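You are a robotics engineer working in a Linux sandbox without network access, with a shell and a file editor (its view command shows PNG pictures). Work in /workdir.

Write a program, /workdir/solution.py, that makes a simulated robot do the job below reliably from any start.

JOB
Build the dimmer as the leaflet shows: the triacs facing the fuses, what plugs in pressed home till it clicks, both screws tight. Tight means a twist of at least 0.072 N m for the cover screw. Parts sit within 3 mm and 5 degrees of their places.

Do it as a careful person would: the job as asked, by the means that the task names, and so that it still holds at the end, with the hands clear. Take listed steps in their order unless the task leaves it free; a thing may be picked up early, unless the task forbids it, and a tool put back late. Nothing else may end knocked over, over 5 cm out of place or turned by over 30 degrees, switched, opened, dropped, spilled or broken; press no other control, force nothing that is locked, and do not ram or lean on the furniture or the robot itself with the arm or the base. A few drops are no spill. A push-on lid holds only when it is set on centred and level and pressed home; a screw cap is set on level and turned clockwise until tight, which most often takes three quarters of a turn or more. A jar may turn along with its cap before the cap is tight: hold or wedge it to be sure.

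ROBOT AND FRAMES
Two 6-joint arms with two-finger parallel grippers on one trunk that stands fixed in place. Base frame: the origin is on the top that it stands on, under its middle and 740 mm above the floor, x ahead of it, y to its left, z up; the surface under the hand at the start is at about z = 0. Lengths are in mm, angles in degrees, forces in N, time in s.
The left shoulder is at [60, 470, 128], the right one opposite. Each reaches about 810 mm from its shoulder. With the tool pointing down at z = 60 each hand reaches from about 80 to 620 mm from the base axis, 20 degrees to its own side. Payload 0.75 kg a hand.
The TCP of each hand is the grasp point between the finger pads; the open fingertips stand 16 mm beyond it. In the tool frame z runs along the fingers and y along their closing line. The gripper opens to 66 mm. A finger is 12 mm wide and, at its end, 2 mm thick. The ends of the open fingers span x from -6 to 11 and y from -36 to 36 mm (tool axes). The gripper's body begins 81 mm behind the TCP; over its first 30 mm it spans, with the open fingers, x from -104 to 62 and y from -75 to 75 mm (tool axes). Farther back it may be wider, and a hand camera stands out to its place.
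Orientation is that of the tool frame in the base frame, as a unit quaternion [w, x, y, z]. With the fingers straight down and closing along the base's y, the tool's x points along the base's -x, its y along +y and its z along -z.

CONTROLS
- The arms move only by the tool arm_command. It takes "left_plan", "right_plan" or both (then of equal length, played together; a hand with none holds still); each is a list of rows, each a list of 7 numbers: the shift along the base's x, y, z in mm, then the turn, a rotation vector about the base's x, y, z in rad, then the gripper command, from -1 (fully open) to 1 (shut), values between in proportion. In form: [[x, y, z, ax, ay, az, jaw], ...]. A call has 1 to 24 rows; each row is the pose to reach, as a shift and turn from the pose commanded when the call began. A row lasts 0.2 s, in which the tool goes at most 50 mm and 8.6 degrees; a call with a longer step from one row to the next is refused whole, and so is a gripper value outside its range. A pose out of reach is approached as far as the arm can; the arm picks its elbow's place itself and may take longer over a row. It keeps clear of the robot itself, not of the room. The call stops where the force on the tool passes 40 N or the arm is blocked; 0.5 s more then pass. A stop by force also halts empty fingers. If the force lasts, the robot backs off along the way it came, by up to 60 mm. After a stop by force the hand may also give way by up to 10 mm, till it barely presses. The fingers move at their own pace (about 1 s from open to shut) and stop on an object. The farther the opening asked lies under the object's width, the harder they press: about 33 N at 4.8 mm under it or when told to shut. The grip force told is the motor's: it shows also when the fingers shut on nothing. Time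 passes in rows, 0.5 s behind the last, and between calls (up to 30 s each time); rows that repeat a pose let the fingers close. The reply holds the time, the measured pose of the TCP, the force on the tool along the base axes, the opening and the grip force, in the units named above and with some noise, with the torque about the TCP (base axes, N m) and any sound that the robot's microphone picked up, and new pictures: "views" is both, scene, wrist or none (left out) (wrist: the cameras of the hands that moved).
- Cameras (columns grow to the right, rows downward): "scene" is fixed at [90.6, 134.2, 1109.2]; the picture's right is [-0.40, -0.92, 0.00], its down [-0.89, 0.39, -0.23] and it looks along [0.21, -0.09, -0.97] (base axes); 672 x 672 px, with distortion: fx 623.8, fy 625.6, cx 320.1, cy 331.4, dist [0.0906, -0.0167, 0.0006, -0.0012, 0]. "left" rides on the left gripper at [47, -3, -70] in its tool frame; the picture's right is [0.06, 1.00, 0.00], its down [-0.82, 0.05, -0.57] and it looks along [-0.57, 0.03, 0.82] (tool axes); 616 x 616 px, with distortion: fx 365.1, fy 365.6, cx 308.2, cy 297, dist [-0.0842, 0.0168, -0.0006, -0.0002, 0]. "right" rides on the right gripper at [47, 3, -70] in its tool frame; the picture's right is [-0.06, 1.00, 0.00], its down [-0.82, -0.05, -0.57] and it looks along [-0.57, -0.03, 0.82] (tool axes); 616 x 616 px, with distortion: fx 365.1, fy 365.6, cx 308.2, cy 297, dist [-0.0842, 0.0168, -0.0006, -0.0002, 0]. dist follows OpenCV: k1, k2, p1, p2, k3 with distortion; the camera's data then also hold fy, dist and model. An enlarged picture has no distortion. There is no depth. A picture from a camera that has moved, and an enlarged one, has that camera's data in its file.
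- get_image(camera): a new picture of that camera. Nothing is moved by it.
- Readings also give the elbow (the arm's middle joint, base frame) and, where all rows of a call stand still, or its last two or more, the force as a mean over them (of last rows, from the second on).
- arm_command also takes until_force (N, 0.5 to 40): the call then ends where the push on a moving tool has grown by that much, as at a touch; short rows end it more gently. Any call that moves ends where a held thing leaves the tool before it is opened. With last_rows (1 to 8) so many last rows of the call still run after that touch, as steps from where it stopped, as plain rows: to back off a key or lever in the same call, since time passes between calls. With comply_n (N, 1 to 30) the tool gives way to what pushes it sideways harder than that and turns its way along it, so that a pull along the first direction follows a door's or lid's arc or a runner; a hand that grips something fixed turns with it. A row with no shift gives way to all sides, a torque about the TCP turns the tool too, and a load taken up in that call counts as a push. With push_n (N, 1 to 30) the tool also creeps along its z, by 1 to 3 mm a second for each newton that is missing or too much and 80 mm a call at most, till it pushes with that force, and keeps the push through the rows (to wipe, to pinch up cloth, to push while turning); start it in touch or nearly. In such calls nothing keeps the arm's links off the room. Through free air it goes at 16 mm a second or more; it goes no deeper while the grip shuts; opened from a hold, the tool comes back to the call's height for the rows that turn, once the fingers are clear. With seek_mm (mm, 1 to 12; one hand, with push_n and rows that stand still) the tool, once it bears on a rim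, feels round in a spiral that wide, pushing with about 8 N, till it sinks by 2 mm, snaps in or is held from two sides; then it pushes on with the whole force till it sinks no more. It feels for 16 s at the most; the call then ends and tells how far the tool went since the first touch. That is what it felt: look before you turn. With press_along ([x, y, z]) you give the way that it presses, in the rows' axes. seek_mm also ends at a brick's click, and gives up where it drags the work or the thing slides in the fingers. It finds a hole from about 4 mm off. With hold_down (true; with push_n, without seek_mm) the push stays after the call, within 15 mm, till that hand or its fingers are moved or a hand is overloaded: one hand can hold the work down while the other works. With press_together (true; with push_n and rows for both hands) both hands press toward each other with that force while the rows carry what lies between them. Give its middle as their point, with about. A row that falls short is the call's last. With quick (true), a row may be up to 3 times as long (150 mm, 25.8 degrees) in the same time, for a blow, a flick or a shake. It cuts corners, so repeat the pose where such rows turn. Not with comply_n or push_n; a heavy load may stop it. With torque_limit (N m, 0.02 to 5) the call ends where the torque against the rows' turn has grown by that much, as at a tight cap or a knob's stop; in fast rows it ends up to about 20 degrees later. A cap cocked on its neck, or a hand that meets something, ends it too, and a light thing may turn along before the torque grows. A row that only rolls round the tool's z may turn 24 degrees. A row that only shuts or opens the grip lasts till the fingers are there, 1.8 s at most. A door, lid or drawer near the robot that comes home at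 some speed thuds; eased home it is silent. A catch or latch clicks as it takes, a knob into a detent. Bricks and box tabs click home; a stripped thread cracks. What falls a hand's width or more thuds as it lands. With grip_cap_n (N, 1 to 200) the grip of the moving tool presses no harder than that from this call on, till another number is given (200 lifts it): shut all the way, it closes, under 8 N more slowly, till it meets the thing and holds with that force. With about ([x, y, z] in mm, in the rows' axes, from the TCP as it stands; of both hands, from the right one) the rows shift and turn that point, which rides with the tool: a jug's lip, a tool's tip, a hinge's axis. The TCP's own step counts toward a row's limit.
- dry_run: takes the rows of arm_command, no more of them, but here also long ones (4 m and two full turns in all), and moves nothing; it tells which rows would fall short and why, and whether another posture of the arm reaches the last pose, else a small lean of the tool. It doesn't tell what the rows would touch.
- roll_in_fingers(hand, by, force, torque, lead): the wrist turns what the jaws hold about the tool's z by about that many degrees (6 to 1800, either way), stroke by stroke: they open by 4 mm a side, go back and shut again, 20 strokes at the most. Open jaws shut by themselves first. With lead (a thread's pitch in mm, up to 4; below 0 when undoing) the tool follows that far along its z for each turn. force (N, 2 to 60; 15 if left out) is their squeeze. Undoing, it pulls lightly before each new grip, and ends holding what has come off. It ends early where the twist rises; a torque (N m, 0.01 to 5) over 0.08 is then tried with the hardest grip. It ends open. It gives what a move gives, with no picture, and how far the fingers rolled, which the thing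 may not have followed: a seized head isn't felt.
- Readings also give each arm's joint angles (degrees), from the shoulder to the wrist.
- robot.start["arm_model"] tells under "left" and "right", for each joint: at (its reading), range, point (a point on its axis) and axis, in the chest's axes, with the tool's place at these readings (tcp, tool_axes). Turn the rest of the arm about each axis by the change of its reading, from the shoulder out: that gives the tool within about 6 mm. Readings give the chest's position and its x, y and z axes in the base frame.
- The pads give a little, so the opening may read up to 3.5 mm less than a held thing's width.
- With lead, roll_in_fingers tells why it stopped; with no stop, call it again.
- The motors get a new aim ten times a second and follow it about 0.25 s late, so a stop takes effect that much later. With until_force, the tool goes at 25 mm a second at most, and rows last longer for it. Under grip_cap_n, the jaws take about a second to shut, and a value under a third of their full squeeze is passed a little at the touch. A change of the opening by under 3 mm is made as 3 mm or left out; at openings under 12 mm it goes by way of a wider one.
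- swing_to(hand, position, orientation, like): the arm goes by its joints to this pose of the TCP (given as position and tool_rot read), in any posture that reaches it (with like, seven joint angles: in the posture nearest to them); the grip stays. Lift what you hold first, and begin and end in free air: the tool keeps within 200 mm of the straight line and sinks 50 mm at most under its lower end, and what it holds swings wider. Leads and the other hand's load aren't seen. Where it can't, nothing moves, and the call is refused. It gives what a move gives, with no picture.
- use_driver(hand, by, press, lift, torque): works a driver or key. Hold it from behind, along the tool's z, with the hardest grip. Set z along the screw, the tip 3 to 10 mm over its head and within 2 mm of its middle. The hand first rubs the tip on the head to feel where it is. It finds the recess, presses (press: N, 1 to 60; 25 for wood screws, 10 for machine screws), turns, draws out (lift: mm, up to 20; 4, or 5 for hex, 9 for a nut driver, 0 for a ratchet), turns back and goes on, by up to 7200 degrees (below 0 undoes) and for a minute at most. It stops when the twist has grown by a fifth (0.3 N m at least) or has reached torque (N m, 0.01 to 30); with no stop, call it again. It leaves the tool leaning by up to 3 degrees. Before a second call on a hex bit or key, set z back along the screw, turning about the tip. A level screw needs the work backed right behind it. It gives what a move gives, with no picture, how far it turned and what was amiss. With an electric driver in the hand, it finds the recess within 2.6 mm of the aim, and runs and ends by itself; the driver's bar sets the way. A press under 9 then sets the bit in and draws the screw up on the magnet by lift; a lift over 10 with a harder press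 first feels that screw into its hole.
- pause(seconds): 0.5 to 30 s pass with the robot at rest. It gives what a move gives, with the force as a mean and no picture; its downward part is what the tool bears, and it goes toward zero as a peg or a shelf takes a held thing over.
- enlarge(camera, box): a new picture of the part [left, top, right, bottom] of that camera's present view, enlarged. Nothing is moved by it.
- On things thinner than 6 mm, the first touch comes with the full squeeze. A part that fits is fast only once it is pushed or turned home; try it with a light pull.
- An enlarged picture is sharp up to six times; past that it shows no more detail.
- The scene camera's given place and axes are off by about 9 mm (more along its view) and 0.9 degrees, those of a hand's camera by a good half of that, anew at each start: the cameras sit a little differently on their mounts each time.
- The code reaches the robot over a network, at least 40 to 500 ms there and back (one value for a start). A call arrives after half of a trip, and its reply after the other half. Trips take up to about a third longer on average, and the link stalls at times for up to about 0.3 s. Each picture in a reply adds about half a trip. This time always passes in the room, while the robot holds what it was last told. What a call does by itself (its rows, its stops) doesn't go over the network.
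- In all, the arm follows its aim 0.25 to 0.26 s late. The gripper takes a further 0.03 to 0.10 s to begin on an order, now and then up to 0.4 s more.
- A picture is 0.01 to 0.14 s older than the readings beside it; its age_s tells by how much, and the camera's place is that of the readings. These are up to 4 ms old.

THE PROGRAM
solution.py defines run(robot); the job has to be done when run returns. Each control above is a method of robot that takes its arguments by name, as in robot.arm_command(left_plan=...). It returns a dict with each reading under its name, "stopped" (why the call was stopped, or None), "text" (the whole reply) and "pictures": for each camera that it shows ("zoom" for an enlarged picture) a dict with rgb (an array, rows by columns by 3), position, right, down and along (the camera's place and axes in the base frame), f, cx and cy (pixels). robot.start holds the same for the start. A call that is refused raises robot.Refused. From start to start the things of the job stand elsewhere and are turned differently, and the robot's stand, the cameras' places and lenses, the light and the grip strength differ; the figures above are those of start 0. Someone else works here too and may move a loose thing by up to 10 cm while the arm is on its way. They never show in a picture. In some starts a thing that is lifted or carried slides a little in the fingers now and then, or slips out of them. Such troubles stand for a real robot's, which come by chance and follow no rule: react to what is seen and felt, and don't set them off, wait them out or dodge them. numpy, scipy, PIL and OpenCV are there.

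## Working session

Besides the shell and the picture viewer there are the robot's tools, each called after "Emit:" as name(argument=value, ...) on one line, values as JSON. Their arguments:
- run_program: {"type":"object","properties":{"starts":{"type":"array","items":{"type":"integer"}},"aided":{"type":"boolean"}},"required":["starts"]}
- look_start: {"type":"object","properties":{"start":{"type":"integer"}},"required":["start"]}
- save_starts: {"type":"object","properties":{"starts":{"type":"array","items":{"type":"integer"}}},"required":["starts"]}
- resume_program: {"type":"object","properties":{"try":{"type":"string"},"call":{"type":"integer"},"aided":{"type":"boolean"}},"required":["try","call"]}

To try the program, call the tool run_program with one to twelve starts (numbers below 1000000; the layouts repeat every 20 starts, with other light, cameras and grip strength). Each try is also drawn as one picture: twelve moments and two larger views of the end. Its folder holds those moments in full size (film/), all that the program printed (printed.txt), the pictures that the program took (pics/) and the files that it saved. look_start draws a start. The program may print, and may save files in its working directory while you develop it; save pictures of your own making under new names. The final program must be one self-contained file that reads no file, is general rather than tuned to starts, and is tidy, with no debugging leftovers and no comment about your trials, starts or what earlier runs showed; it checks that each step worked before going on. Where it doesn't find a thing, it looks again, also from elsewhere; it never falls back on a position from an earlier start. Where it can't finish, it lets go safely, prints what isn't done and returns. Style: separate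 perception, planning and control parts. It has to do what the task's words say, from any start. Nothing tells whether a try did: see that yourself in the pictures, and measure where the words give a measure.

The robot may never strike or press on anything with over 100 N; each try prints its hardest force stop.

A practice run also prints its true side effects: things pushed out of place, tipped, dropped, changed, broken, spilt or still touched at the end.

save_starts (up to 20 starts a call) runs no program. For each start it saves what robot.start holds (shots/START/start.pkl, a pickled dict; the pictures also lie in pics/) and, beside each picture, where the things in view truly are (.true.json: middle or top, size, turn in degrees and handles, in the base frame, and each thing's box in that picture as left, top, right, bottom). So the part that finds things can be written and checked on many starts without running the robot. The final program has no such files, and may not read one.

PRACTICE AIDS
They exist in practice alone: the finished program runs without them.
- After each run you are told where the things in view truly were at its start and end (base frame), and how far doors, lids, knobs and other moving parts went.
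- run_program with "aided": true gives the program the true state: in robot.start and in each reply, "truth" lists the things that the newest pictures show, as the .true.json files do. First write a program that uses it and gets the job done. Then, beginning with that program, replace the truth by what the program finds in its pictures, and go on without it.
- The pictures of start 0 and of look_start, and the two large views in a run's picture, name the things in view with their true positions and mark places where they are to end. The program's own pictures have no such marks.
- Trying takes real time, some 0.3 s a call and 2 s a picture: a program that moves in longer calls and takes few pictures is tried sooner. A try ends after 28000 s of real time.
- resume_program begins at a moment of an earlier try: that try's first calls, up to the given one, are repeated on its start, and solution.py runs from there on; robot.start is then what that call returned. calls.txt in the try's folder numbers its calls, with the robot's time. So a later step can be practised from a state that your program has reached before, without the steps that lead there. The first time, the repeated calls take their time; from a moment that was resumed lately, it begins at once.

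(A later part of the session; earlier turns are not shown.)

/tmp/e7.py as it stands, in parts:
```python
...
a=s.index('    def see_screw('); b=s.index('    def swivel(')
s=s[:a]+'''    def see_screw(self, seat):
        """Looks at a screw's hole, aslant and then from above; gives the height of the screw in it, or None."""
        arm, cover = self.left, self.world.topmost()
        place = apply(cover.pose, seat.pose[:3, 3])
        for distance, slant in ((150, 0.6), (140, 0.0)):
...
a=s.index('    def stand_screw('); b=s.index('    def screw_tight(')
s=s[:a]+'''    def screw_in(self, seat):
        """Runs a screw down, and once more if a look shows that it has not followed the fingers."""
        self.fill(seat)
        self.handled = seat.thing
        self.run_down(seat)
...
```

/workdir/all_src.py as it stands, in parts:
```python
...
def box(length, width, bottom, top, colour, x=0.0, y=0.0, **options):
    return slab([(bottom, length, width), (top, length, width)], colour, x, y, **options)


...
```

View /tmp/a.png

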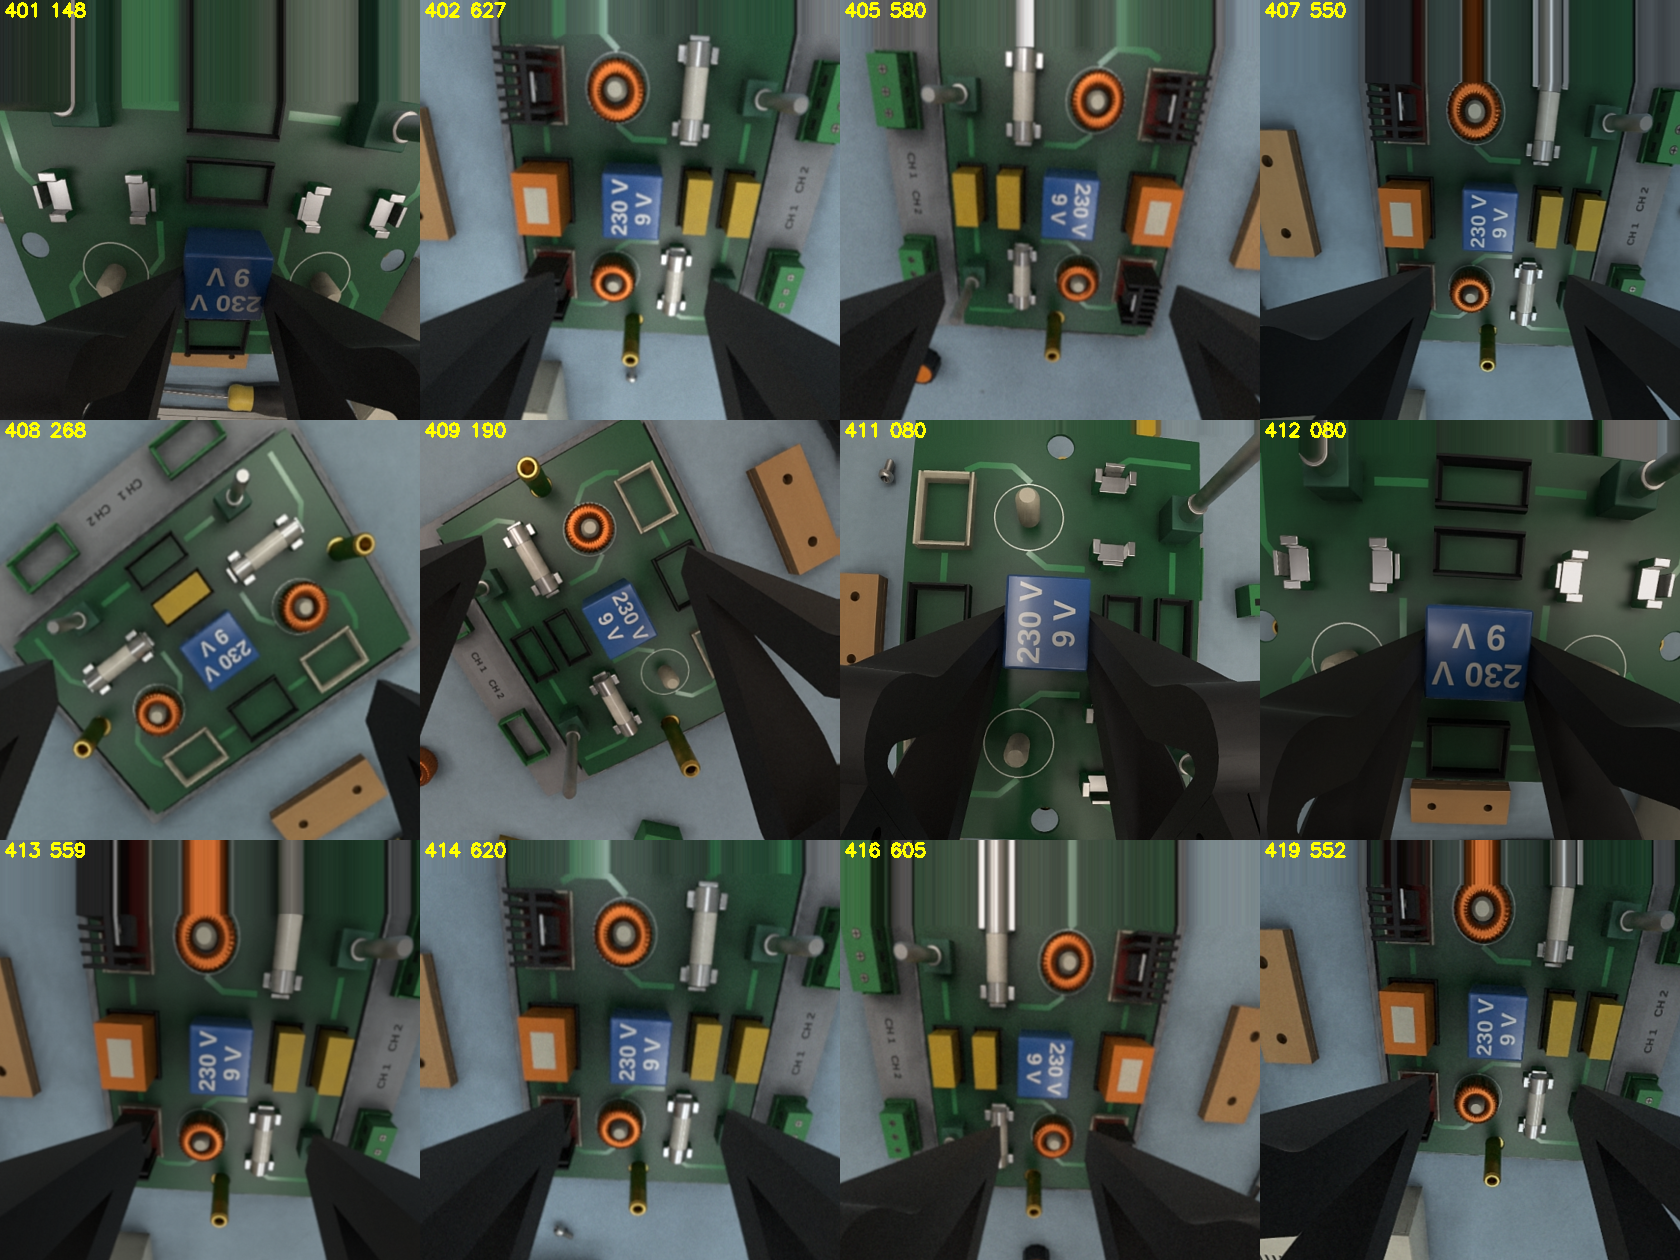

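```bash
cd /workdir; cmp solution.py bak/final_062.py && echo same; wc solution.py; ls; ls runs 2>/dev/null | tail -5; python3 -m py_compile solution.py && echo compiles
```

```text
same
  2589  16262 133392 solution.py
__pycache__
all_src.py
bak
build
cfg.json
exp
fin
lg
mosaic.py
pics
py
res
runs
shots
solution.py
src
start0
062_start412
062_start413
062_start414
062_start416
062_start419
compiles
```

```bash
cd /workdir; grep -n -i -E "open\(|pickle|truth|imwrite|\.save\(|debug|TODO|start [0-9]|trial|earlier run|np\.load|import " solution.py | head -40; echo; sed -n 1,40p solution.py; echo; grep -n -E "^# [-=]|^# [A-Z]{4,}" solution.py | head -40
```

```text
9:import collections
10:import contextlib
11:import copy
12:import functools
13:import itertools
14:import math
15:import re
17:import cv2
18:import numpy as np
19:from scipy.optimize import least_squares
20:from scipy.sparse.csgraph import dijkstra
21:from scipy.spatial import ConvexHull
22:from scipy.spatial.transform import Rotation
697:        """Rates trial poses by the colour steps found within `width` pixels of the edges."""
757:def search_edges(view, solids, pose, trials, width, others=()):
758:    """The best of some trial poses near a pose, judged by the edges that show at that pose."""
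762:    trials = np.array(trials)
764:                             for part in np.array_split(trials, 1 + len(trials) // 1500)])
765:    return trials[scores.argmax()], float(scores.max())
769:    """Trial poses on a square grid along two directions."""
912:        trials = swung(slides(pose, np.eye(3), 4 * step, step), np.unique(np.linspace(-swing, swing, 5)))
913:        trials = [moved(trial, height * UP) for trial in trials for height in np.unique(np.linspace(-drop, drop, 3))]
914:        pose, _ = search_edges(view, kind.solids, pose, trials, max(1.5, 0.8 * step * scale), others)
972:        trials = [basis @ slip @ inverse(basis) @ guess for slip in slips]
973:        pose, _ = search_edges(view, kind.solids, guess, trials, width, others)
997:        trials = [best.pose @ turned(np.eye(4), rot_y(a) @ rot_x(b), 88 * UP) for a, b in rocking]
998:        pose, _ = search_edges(view, kind.solids, best.pose, trials, 1.5, others)
1035:        trials = [trial for pose in poses for trial in slides(pose, np.eye(3), 3 * step, step)]
1036:        pose, score = search_edges(view, kind.solids, poses[1], trials, 2.2, others)
1168:        trials = [tool @ shift(*offset) for offset in itertools.product(ticks, repeat=3)]
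1169:        pose, _ = search_edges(view, shape, tool, trials, 5)

"""Builds the dimmer as its leaflet shows.

Models:      the parts as unions of convex solids, their seats in the leaflet's order, and the arms' kinematics.
Perception:  finds the parts by their colours, measures them by their edges, and calibrates the arms on the way.
Planning:    chooses grasps, rests on the table for turning a part over, and free ways for the hands.
Control:     picks, fits, presses and screws; every step checks its result and is started afresh if that is wrong.
"""

import collections
import contextlib
import copy
import functools
import itertools
import math
import re

import cv2
import numpy as np
from scipy.optimize import least_squares
from scipy.sparse.csgraph import dijkstra
from scipy.spatial import ConvexHull
from scipy.spatial.transform import Rotation


# ======================================================================================
# Geometry: poses are 4x4 matrices, lengths mm, angles degrees unless named otherwise
# ======================================================================================

UP = np.array([0.0, 0.0, 1.0])


def shift(x=0.0, y=0.0, z=0.0):
    pose = np.eye(4)
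    pose[:3, 3] = x, y, z
    return pose


def _turn(i, j, degrees):
    pose = np.eye(4)
    c, s = math.cos(math.radians(degrees)), math.sin(math.radians(degrees))

25:# ======================================================================================
27:# ======================================================================================
134:# ======================================================================================
136:# ======================================================================================
272:# ======================================================================================
274:# ======================================================================================
497:# ======================================================================================
499:# ======================================================================================
550:# ======================================================================================
552:# ======================================================================================
774:# ======================================================================================
776:# ======================================================================================
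1140:# ======================================================================================
1142:# ======================================================================================
1196:# ======================================================================================
1198:# ======================================================================================
1322:# ======================================================================================
1324:# ======================================================================================
1478:# ======================================================================================
1480:# ======================================================================================
1697:# ======================================================================================
1699:# ======================================================================================
1953:# ======================================================================================
1955:# ======================================================================================
2062:# ======================================================================================
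2064:# ======================================================================================
2278:# ======================================================================================
2280:# ======================================================================================
2418:# ======================================================================================
2420:# ======================================================================================
```

```bash
cd /workdir; for s in 401 402 405 407 408 409 411 412 413 414 416 419; do echo "== $s"; ls runs/062_start$s | head -20 | tr '\n' ' '; echo; tail -4 runs/062_start$s/printed.txt; done
```

```text
== 401
calls.txt film film.png pics printed.txt solution.py 
Could not fit the screw yet: the screw does not go in.
Could not fit the screw yet: the screw does not go in.
Could not fit the screw yet: the screw is not where it was.
The dimmer is built.
== 402
calls.txt film film.png pics printed.txt solution.py 
Could not fit the capacitor yet: the capacitor is not in the hand as it should be.
Could not fit the screw yet: the fingers missed the screw.
Could not tighten the screw yet: the screwdriver is not where it was.
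The dimmer is built.
== 405
calls.txt film film.png pics printed.txt solution.py 
Could not fit the cover yet: stopped in row 1 (left hand): the held thing left the tool; the commanded pose is now the measured one.
Could not fit the screw yet: the screw does not go in.
Could not run the screw down yet: stopped in row 14 (left hand): the held thing left the tool; the commanded pose is now the measured one.
The dimmer is built.
== 407
calls.txt film film.png pics printed.txt solution.py 
The dimmer is built.
== 408
calls.txt film film.png pics printed.txt solution.py 
Could not tighten the screw yet: no way to take the screwdriver.
Could not tighten the screw yet: no way to take the screwdriver.
Could not tighten the screw yet: no way to take the screwdriver.
Not done: tighten the screw, tighten the screw, put the screwdriver back, fit the knob, fit the knob.
== 409
calls.txt film film.png pics printed.txt solution.py 
Could not fit the choke yet: the choke does not sit right.
The dimmer is built.
== 411
calls.txt film film.png pics printed.txt solution.py 
Could not fit the screw yet: the screw does not go in.
Could not fit the knob yet: the knob has slid too far in the fingers to be pressed in.
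Could not fit the knob yet: there is no way to take the knob.
The dimmer is built.
== 412
calls.txt film film.png pics printed.txt solution.py 
Could not fit the fuse yet: the fingers missed the fuse.
Could not fit the relay yet: the relay is not where it was.
Could not fit the screw yet: the screw does not go in.
The dimmer is built.
== 413
calls.txt film film.png pics printed.txt solution.py 
The dimmer is built.
== 414
calls.txt film film.png pics printed.txt solution.py 
Could not fit the board yet: stopped in row 5 (left hand): the held thing left the tool; the commanded pose is now the measured one.
Could not fit the terminal block yet: the terminal block has slid too far in the fingers to be pressed in.
The dimmer is built.
== 416
calls.txt film film.png pics printed.txt solution.py 
Could not fit the choke yet: the choke is not where it was.
Could not fit the screw yet: the screw does not go in.
The dimmer is built.
== 419
calls.txt film film.png pics printed.txt solution.py 
Could not fit the screw yet: the screw is not where it was.
Could not fit the screw yet: the screw does not go in.
The dimmer is built.
```

```bash
cd /workdir; cat exp/t_inner.py; for s in 401 409 411 412; do echo "== $s"; ls runs/062_start$s/pics | wc -l; ls runs/062_start$s/film | tr '\n' ' '; echo; wc -l runs/062_start$s/calls.txt; done; ls runs/062_start401/pics | head -12; sed -n 1,12p runs/062_start401/calls.txt | cut -c1-200
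```

```text
import sys,glob,json,cv2,numpy as np
# last hand-camera view of the open board before the cover goes on
bases={401:(370,215),402:(370,165),405:(370,215),407:(320,165),408:(363,220),409:(370,215),411:(320,165),412:(370,215),413:(370,215),414:(370,215),416:(320,165),419:(320,165)}
if len(sys.argv)>2: bases=eval(sys.argv[2])
ims=[]
for s,b in bases.items():
    best=None
    for f in sorted(glob.glob(f'/workdir/runs/{sys.argv[1]}_start{s}/pics/*_left.json'),key=lambda f:int(f.split('/')[-1].split('_')[0])):
        j=json.load(open(f)); d=np.array([*b,35.])-np.array(j['position']); z=d@np.array(j['along'])
        if z<120: continue
        u=j['cx']+j['f']*(d@np.array(j['right']))/z; v=j['cy']+j['f']*(d@np.array(j['down']))/z
        if not(150<u<466 and 20<v<380 and z<330 and -d[2]>0.75*np.linalg.norm(d)): continue
        im=cv2.imread(f[:-4]+'png'); r=int(365*105/z); c=cv2.getRectSubPix(im,(2*r,2*r),(u,v)); h=cv2.cvtColor(c,cv2.COLOR_BGR2HSV)
        green=((h[...,0]>50)&(h[...,0]<90)&(h[...,1]>90)).mean(); blue=((h[...,0]>100)&(h[...,0]<120)&(h[...,1]>140)&(h[...,2]>60)).mean()
        if green>0.07 and blue>0.004: best=(f,c)
    if best is None: print("none",s); continue
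    c=cv2.resize(best[1],(420,420),interpolation=cv2.INTER_CUBIC); cv2.putText(c,f"{s} {best[0].split('/')[-1][:-10]}",(4,16),0,0.6,(0,255,255),2); ims.append(c)
while len(ims)%4: ims.append(0*ims[0])
cv2.imwrite('/tmp/a.png',np.vstack([np.hstack(ims[i:i+4]) for i in range(0,len(ims),4)]))
== 401
450
00_0s.png 01_53s.png 02_140s.png 03_236s.png 04_374s.png 05_584s.png 06_891s.png 07_1099s.png 08_1357s.png 09_1671s.png 10_2162s.png 11_2542s.png 
1104 runs/062_start401/calls.txt
== 409
314
00_0s.png 01_57s.png 02_108s.png 03_194s.png 04_309s.png 05_477s.png 06_779s.png 07_960s.png 08_1186s.png 09_1458s.png 10_1797s.png 11_2122s.png 
857 runs/062_start409/calls.txt
== 411
356
00_0s.png 01_61s.png 02_129s.png 03_208s.png 04_332s.png 05_509s.png 06_700s.png 07_917s.png 08_1137s.png 09_1403s.png 10_1731s.png 11_2091s.png 
1077 runs/062_start411/calls.txt
== 412
364
00_0s.png 01_60s.png 02_119s.png 03_218s.png 04_345s.png 05_528s.png 06_767s.png 07_943s.png 08_1163s.png 09_1513s.png 10_1865s.png 11_2226s.png 
1155 runs/062_start412/calls.txt
000_left.json
000_left.png
000_right.json
000_right.png
000_scene.json
000_scene.png
003_scene.json
003_scene.png
005_left.json
005_left.png
009_left.json
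009_left.png
1 2.1 s swing_to
2 3.8 s arm_command
3 4.0 s get_image
4 7.4 s arm_command
5 8.3 s arm_command
6 14.0 s arm_command
7 18.1 s arm_command
8 19.1 s arm_command
9 23.4 s arm_command
10 26.9 s arm_command
11 30.4 s arm_command
12 31.3 s arm_command
```

```bash
cd /workdir; sed -n 134,272p solution.py
```

```text
# ======================================================================================
# Shapes: every thing is a union of coloured convex solids
# ======================================================================================

class Solid:
    """A convex solid with its face planes and edges.

    `fit` says whether its edges are exact enough to measure a pose by, `solid` whether it is an obstacle,
    `shiny` whether it mirrors its surroundings, so that its brightness can't be foreseen.
    """

    def __init__(self, points, colour=(0, 0, 0), fit=True, solid=True, shiny=False):
        self.points = np.asarray(points, float)
        self.colour, self.fit, self.solid, self.shiny = np.array(colour, float), fit, solid, shiny
        hull = ConvexHull(self.points)
        _, first = np.unique(np.round(hull.equations, 5) + 0.0, axis=0, return_index=True)
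        self.planes = hull.equations[first]
        self.centre = (self.points.min(0) + self.points.max(0)) / 2
        self.radius = np.linalg.norm(self.points - self.centre, axis=1).max()
        edges = []
        for i, others in enumerate(hull.neighbors):
            for k, j in enumerate(others):
                a, b = hull.equations[i, :3], hull.equations[j, :3]
                if i < j and a @ b < 1 - 1e-7:
                    p, q = self.points[np.delete(hull.simplices[i], k)]
                    edges.append(np.r_[p, q, a, b, a @ b < 0.82])
        self.edges = np.array(edges)

    def skin(self, spacing):
        """Points about evenly spread over the surface, its corners and edges included."""
        points = []
        for a, b, c in self.points[ConvexHull(self.points).simplices]:
            n = math.ceil(max(norm(b - a), norm(c - a), norm(c - b)) / spacing)
            i, j = np.triu_indices(n + 1)
            points.append(a + (b - a) * (i / n)[:, None] + (c - a) * ((n - j) / n)[:, None])
        points = np.vstack([self.points, *points])
        _, first = np.unique(np.floor(points / (0.8 * spacing)), axis=0, return_index=True)
        return points[np.union1d(first, np.arange(len(self.points)))]


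class Shape(list):
    """The solids of one thing, with their bounding spheres and the edges that a pose may be measured by."""

    def __init__(self, solids):
        super().__init__(solids)
        self.centres = np.array([solid.centre for solid in self])
        self.radii = np.array([solid.radius for solid in self])
        self.edges = np.vstack([solid.edges for solid in self if solid.fit])

    def within(self, apex, axis, angle):
        """The solids that may reach into a cone."""
        offsets = self.centres - apex
        distances = np.linalg.norm(offsets, axis=1)
        aside = np.arccos(np.clip(offsets @ axis / distances, -1, 1)) - np.arcsin(np.minimum(self.radii / distances, 1))
        return itertools.compress(self, (aside < angle) | (self.radii > distances))


def slab(levels, colour, x=0.0, y=0.0, **options):
    """A solid of rectangular section; each level is (z, length along x, width along y)."""
    return Solid([(x + i * a / 2, y + j * b / 2, z) for z, a, b in levels for i in (-1, 1) for j in (-1, 1)],
                 colour, **options)


def box(length, width, bottom, top, colour, x=0.0, y=0.0, **options):
    return slab([(bottom, length, width), (top, length, width)], colour, x, y, **options)


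def lathe(levels, colour, x=0.0, y=0.0, sides=24, **options):
    """A solid of revolution about z; each level is (z, radius)."""
    turns = np.arange(sides) * 2 * math.pi / sides
    return Solid([(x + r * math.cos(t), y + r * math.sin(t), z) for z, r in levels for t in turns],
                 colour, **options)


def squarish(levels, colour):
    """A solid whose section is a rounded square, a little flattened along x; each level is (z, half width)."""
    turns = np.arange(16) * math.pi / 8
    section = np.c_[np.cos(turns), np.sin(turns)]
    section *= (0.96, 1.0) / np.linalg.norm(section, 2.6, axis=1, keepdims=True)
    return Solid([(*(r * point), z) for z, r in levels for point in section], colour)


def rod(radius, bottom, top, colour, x=0.0, y=0.0, **options):
    return lathe([(bottom, radius), (top, radius)], colour, x, y, **options)


def stripe(a, b, width, z, colour):
    """A printed line from a to b on a level face."""
    a, b = np.array(a, float), np.array(b, float)
    side = unit([a[1] - b[1], b[0] - a[0]]) * width / 2
    return Solid([(*(p + s * side), z + h) for p in (a, b) for s in (-1, 1) for h in (-0.02, 0.02)],
                 colour, solid=False)


def socket(length, width, bottom, height, colour, x, y):
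    """Four walls with flared lips round an opening."""
    profile = [(0, 0), (1.9, 0), (1.9, height), (1.6, height), (0, height - 2)]
    walls = []
    for s in (-1, 1):
        walls.append([(x + e * (length / 2 + 1.9), y + s * (width / 2 + u), bottom + h)
                      for u, h in profile for e in (-1, 1)])
        walls.append([(x + s * (length / 2 + u), y + e * (width / 2 + 1.9), bottom + h)
                      for u, h in profile for e in (-1, 1)])
    return [Solid(wall, colour) for wall in walls]


def cast(origin, rays, scene):
    """Depth, colour, shine and owner (index into the scene, -1 for none) of what each unit ray meets first.

    The scene is a list of (shape, pose).
    """
    depth = np.full(len(rays), np.inf)
    colour = np.tile(np.array(TABLE, float), (len(rays), 1))
    shiny, owner = np.zeros(len(rays), bool), np.full(len(rays), -1)
    axis = unit(rays.sum(0))
    angle = math.acos(np.clip((rays @ axis).min(initial=1.0), -1, 1))
    for index, (solids, pose) in enumerate(scene):
        start, ways = apply(inverse(pose), origin), rays @ pose[:3, :3]
        for solid in solids.within(start, axis @ pose[:3, :3], angle):
            to_centre = solid.centre - start
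            along = ways @ to_centre
            near = np.flatnonzero(to_centre @ to_centre - along ** 2 < solid.radius ** 2)
            if not len(near):
                continue
            height = solid.planes[:, :3] @ start + solid.planes[:, 3]
            slope = ways[near] @ solid.planes[:, :3].T
            slope[np.abs(slope) < 1e-9] = 1e-9
            reach = -height / slope
            entries = np.where(slope < 0, reach, -np.inf)
            face = entries.argmax(1)
            enter = entries.max(1)
            hit = (enter < np.where(slope > 0, reach, np.inf).min(1)) & (enter > 0) & (enter < depth[near])
            rise = solid.planes[face[hit], :3] @ pose[2, :3]
            depth[near[hit]], shiny[near[hit]], owner[near[hit]] = enter[hit], solid.shiny, index
            colour[near[hit]] = solid.colour * (0.62 + 0.38 * np.clip(rise, -0.4, 1.0))[:, None]
    return depth, colour, shiny, owner


# ======================================================================================
```

```bash
cd /workdir; cat > exp/t_inner2.py <<'E'
import sys,glob,json,cv2,numpy as np
s=sys.argv[1]
rows=[]
for f in sorted(glob.glob(f'/workdir/runs/062_start{s}/pics/*.png'),key=lambda f:int(f.split('/')[-1].split('_')[0])):
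    if 'scene' in f: continue
    im=cv2.imread(f); h=cv2.cvtColor(im,cv2.COLOR_BGR2HSV)
    g=((h[...,0]>50)&(h[...,0]<90)&(h[...,1]>90)&(h[...,2]>40))
    if g.mean()>0.012: rows.append((f,im,g.mean()))
print(s,[(r[0].split('/')[-1][:-4],round(r[2],3)) for r in rows[-12:]])
ims=[]
for f,im,_ in rows[-6:]:
    c=cv2.resize(im,(330,330),interpolation=cv2.INTER_AREA); cv2.putText(c,f"{s} {f.split('/')[-1][:-4]}",(4,16),0,0.55,(0,255,255),2); ims.append(c)
cv2.imwrite(f'/tmp/in_{s}.png',np.hstack(ims))
E
for s in 401 409 411 412; do python3 exp/t_inner2.py $s & done; wait; python3 -c "
import cv2,numpy as np
cv2.imwrite('/tmp/a.png',np.vstack([cv2.imread(f'/tmp/in_{s}.png') for s in (401,409,411,412)]))"
```

```text
409 [('472_left', np.float64(0.013)), ('486_left', np.float64(0.012)), ('487_zoom', np.float64(0.275)), ('503_zoom', np.float64(0.25)), ('511_left', np.float64(0.052)), ('524_left', np.float64(0.016)), ('525_zoom', np.float64(0.27)), ('541_left', np.float64(0.012)), ('542_zoom', np.float64(0.249)), ('551_left', np.float64(0.051)), ('562_left', np.float64(0.053)), ('575_left', np.float64(0.018))]
401 [('565_zoom', np.float64(0.244)), ('574_left', np.float64(0.058)), ('588_left', np.float64(0.024)), ('599_left', np.float64(0.021)), ('601_left', np.float64(0.017)), ('603_left', np.float64(0.021)), ('607_left', np.float64(0.013)), ('611_left', np.float64(0.021)), ('614_left', np.float64(0.021)), ('618_left', np.float64(0.021)), ('622_left', np.float64(0.021)), ('1157_left', np.float64(0.02))]
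412 [('717_left', np.float64(0.014)), ('718_zoom', np.float64(0.277)), ('734_left', np.float64(0.017)), ('735_zoom', np.float64(0.252)), ('741_left', np.float64(0.044)), ('753_left', np.float64(0.017)), ('754_zoom', np.float64(0.274)), ('771_left', np.float64(0.017)), ('772_zoom', np.float64(0.257)), ('779_left', np.float64(0.029)), ('790_left', np.float64(0.02)), ('1186_left', np.float64(0.019))]
411 [('592_left', np.float64(0.026)), ('593_zoom', np.float64(0.249)), ('600_left', np.float64(0.055)), ('611_left', np.float64(0.023)), ('612_zoom', np.float64(0.294)), ('619_left', np.float64(0.014)), ('627_left', np.float64(0.015)), ('628_zoom', np.float64(0.27)), ('645_left', np.float64(0.014)), ('646_zoom', np.float64(0.248)), ('655_left', np.float64(0.063)), ('667_left', np.float64(0.024))]
```

View /tmp/a.png

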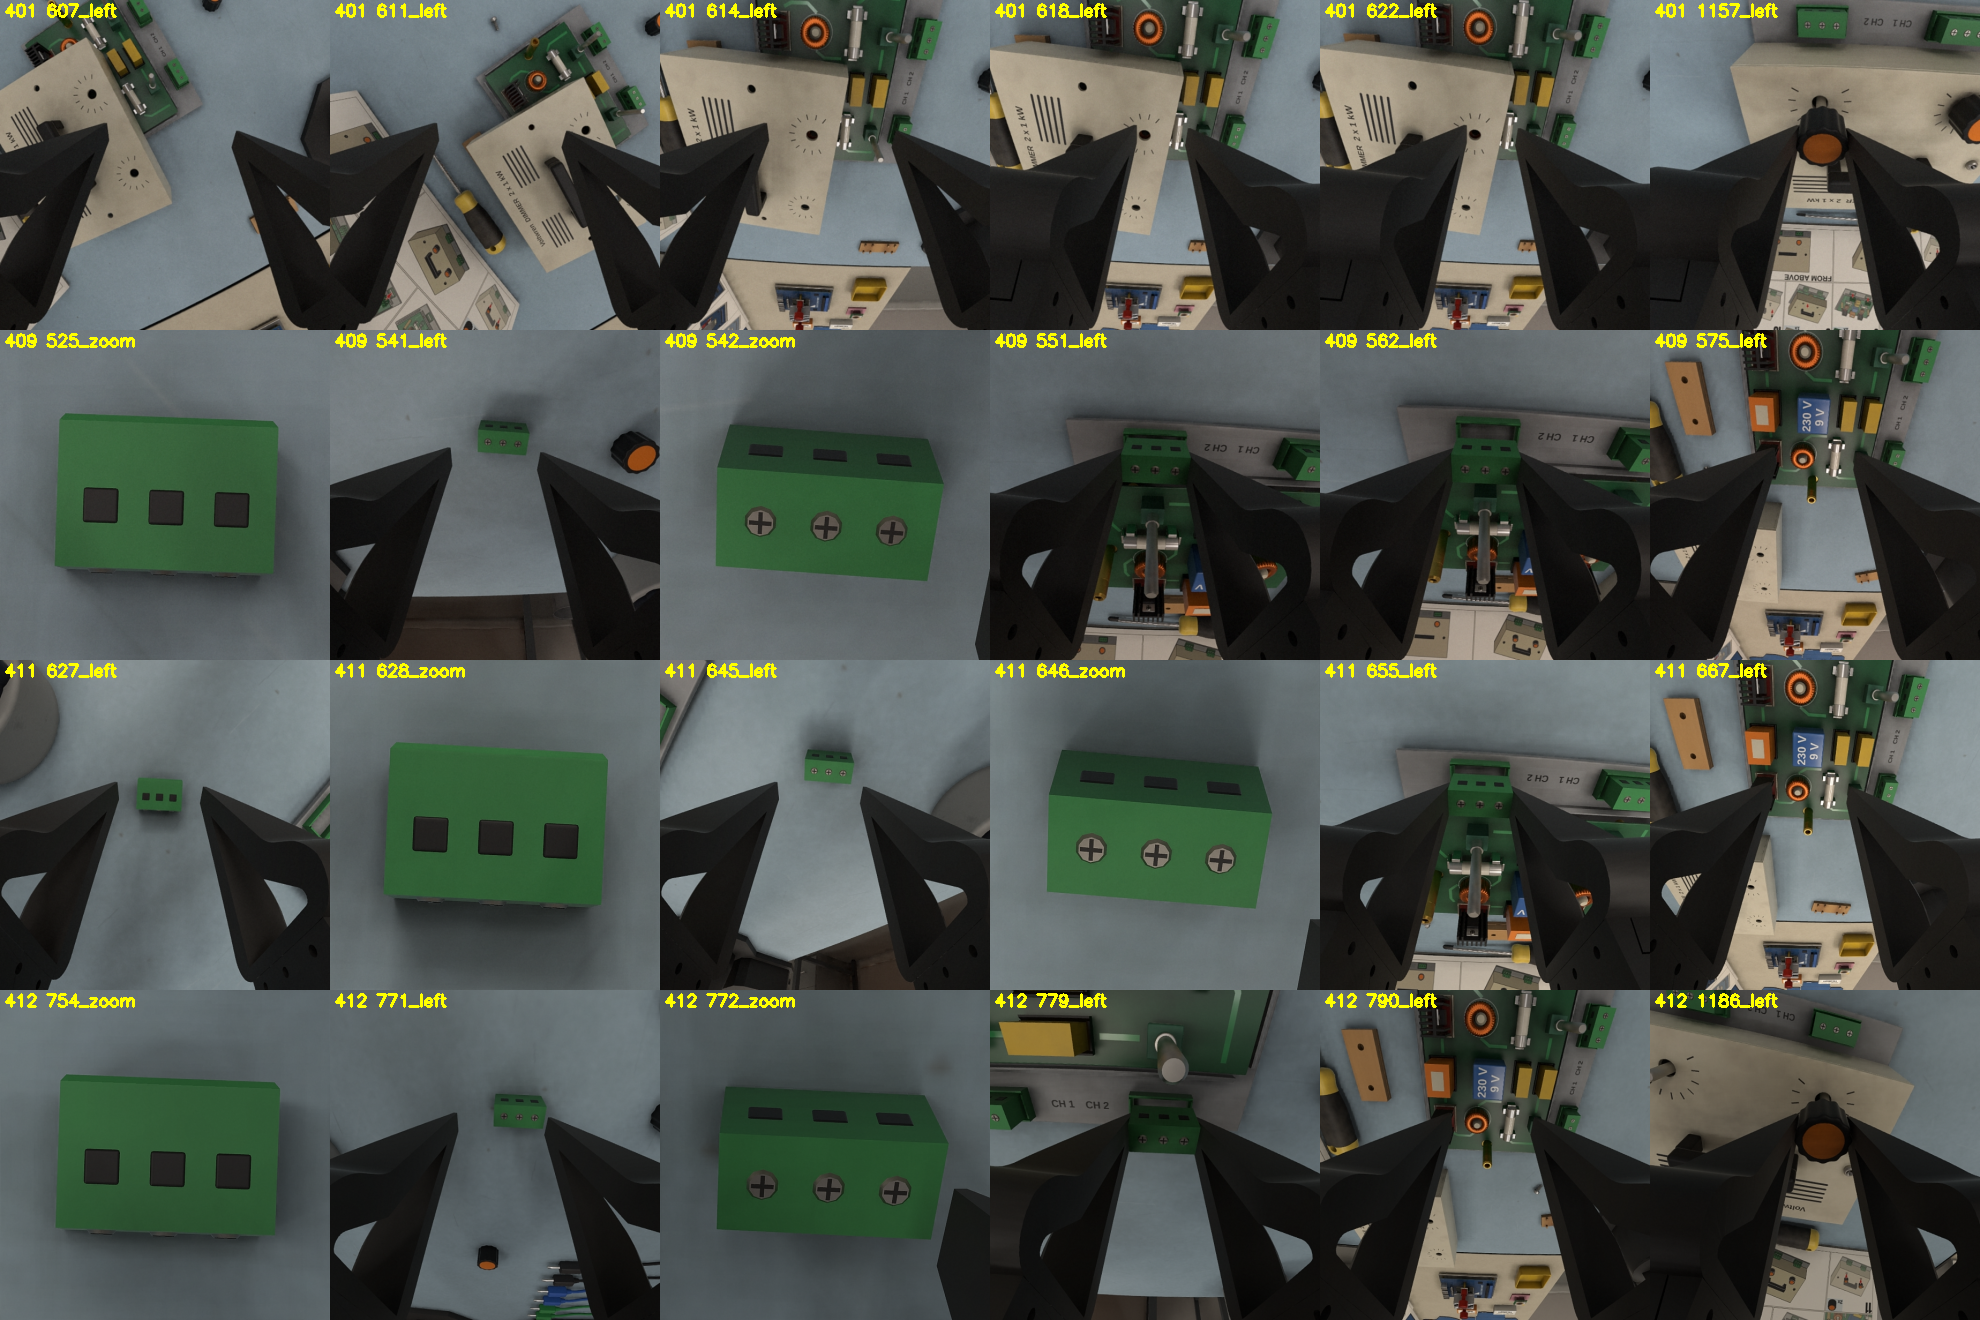

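```bash
cd /workdir; python3 - <<'E'
import cv2,numpy as np
def g(s,n,box=(0,0,616,616),size=600):
    im=cv2.imread(f'runs/062_start{s}/pics/{n}.png')[box[1]:box[3],box[0]:box[2]]
    im=(255*(im/255.)**0.6).astype(np.uint8)
    c=cv2.resize(im,(size,size),interpolation=cv2.INTER_CUBIC); cv2.putText(c,f"{s} {n}",(4,size-8),0,0.7,(0,255,255),2); return c
top=[g(401,'588_left',(130,0,470,340),480),g(409,'575_left',(130,0,470,340),480),g(411,'667_left',(130,0,470,340),480),g(412,'790_left',(130,0,470,340),480)]
bot=[g(401,'611_left',(280,0,616,336),480),g(409,'562_left',(180,330,466,616),480),g(411,'655_left',(180,330,466,616),480),g(412,'741_left',(160,300,476,616),480)]
cv2.imwrite('/tmp/a.png',np.vstack([np.hstack(top),np.hstack(bot)]))
E
```

```text
(no output)
```

View /tmp/a.png

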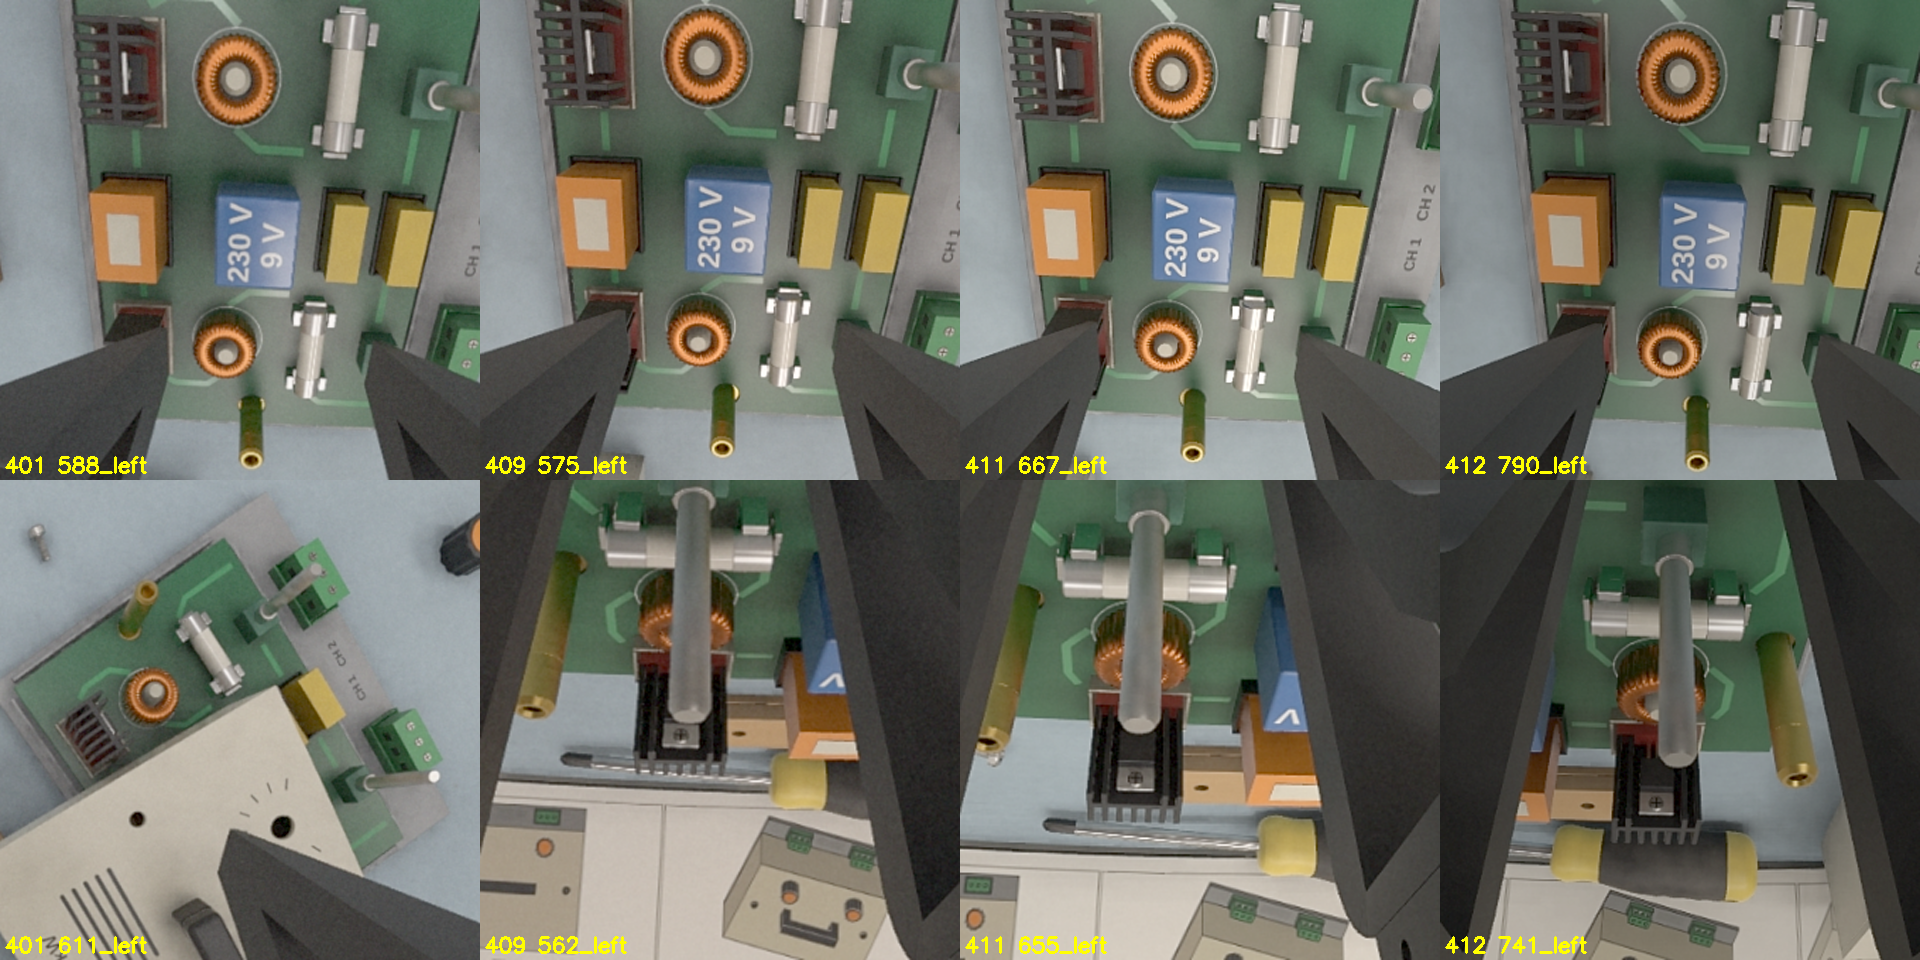

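```bash
cd /workdir; for s in 401 408 419; do cmp solution.py runs/062_start$s/solution.py && echo "identical to the file run at $s"; done; cat runs/062_start408/printed.txt
```

```text
identical to the file run at 401
identical to the file run at 408
identical to the file run at 419
Could not fit the capacitor yet: stopped in row 3 (left hand): the force on the tool passed its limit at 40 N (the readings are from after the stop); the commanded pose is now the measured one.
Could not fit the terminal block yet: the terminal block has slid too far in the fingers to be pressed in.
Could not fit the screw yet: the screw does not go in.
Could not tighten the screw yet: stopped in row 6 (left hand): the held thing left the tool; the commanded pose is now the measured one.
Could not tighten the screw yet: no way to take the screwdriver.
Could not tighten the screw yet: no way to take the screwdriver.
Could not tighten the screw yet: no way to take the screwdriver.
Could not tighten the screw yet: no way to take the screwdriver.
Could not tighten the screw yet: no way to take the screwdriver.
Could not tighten the screw yet: no way to take the screwdriver.
Could not tighten the screw yet: no way to take the screwdriver.
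Could not tighten the screw yet: no way to take the screwdriver.
Could not tighten the screw yet: no way to take the screwdriver.
Could not tighten the screw yet: no way to take the screwdriver.
Could not tighten the screw yet: no way to take the screwdriver.
Not done: tighten the screw, tighten the screw, put the screwdriver back, fit the knob, fit the knob.
```

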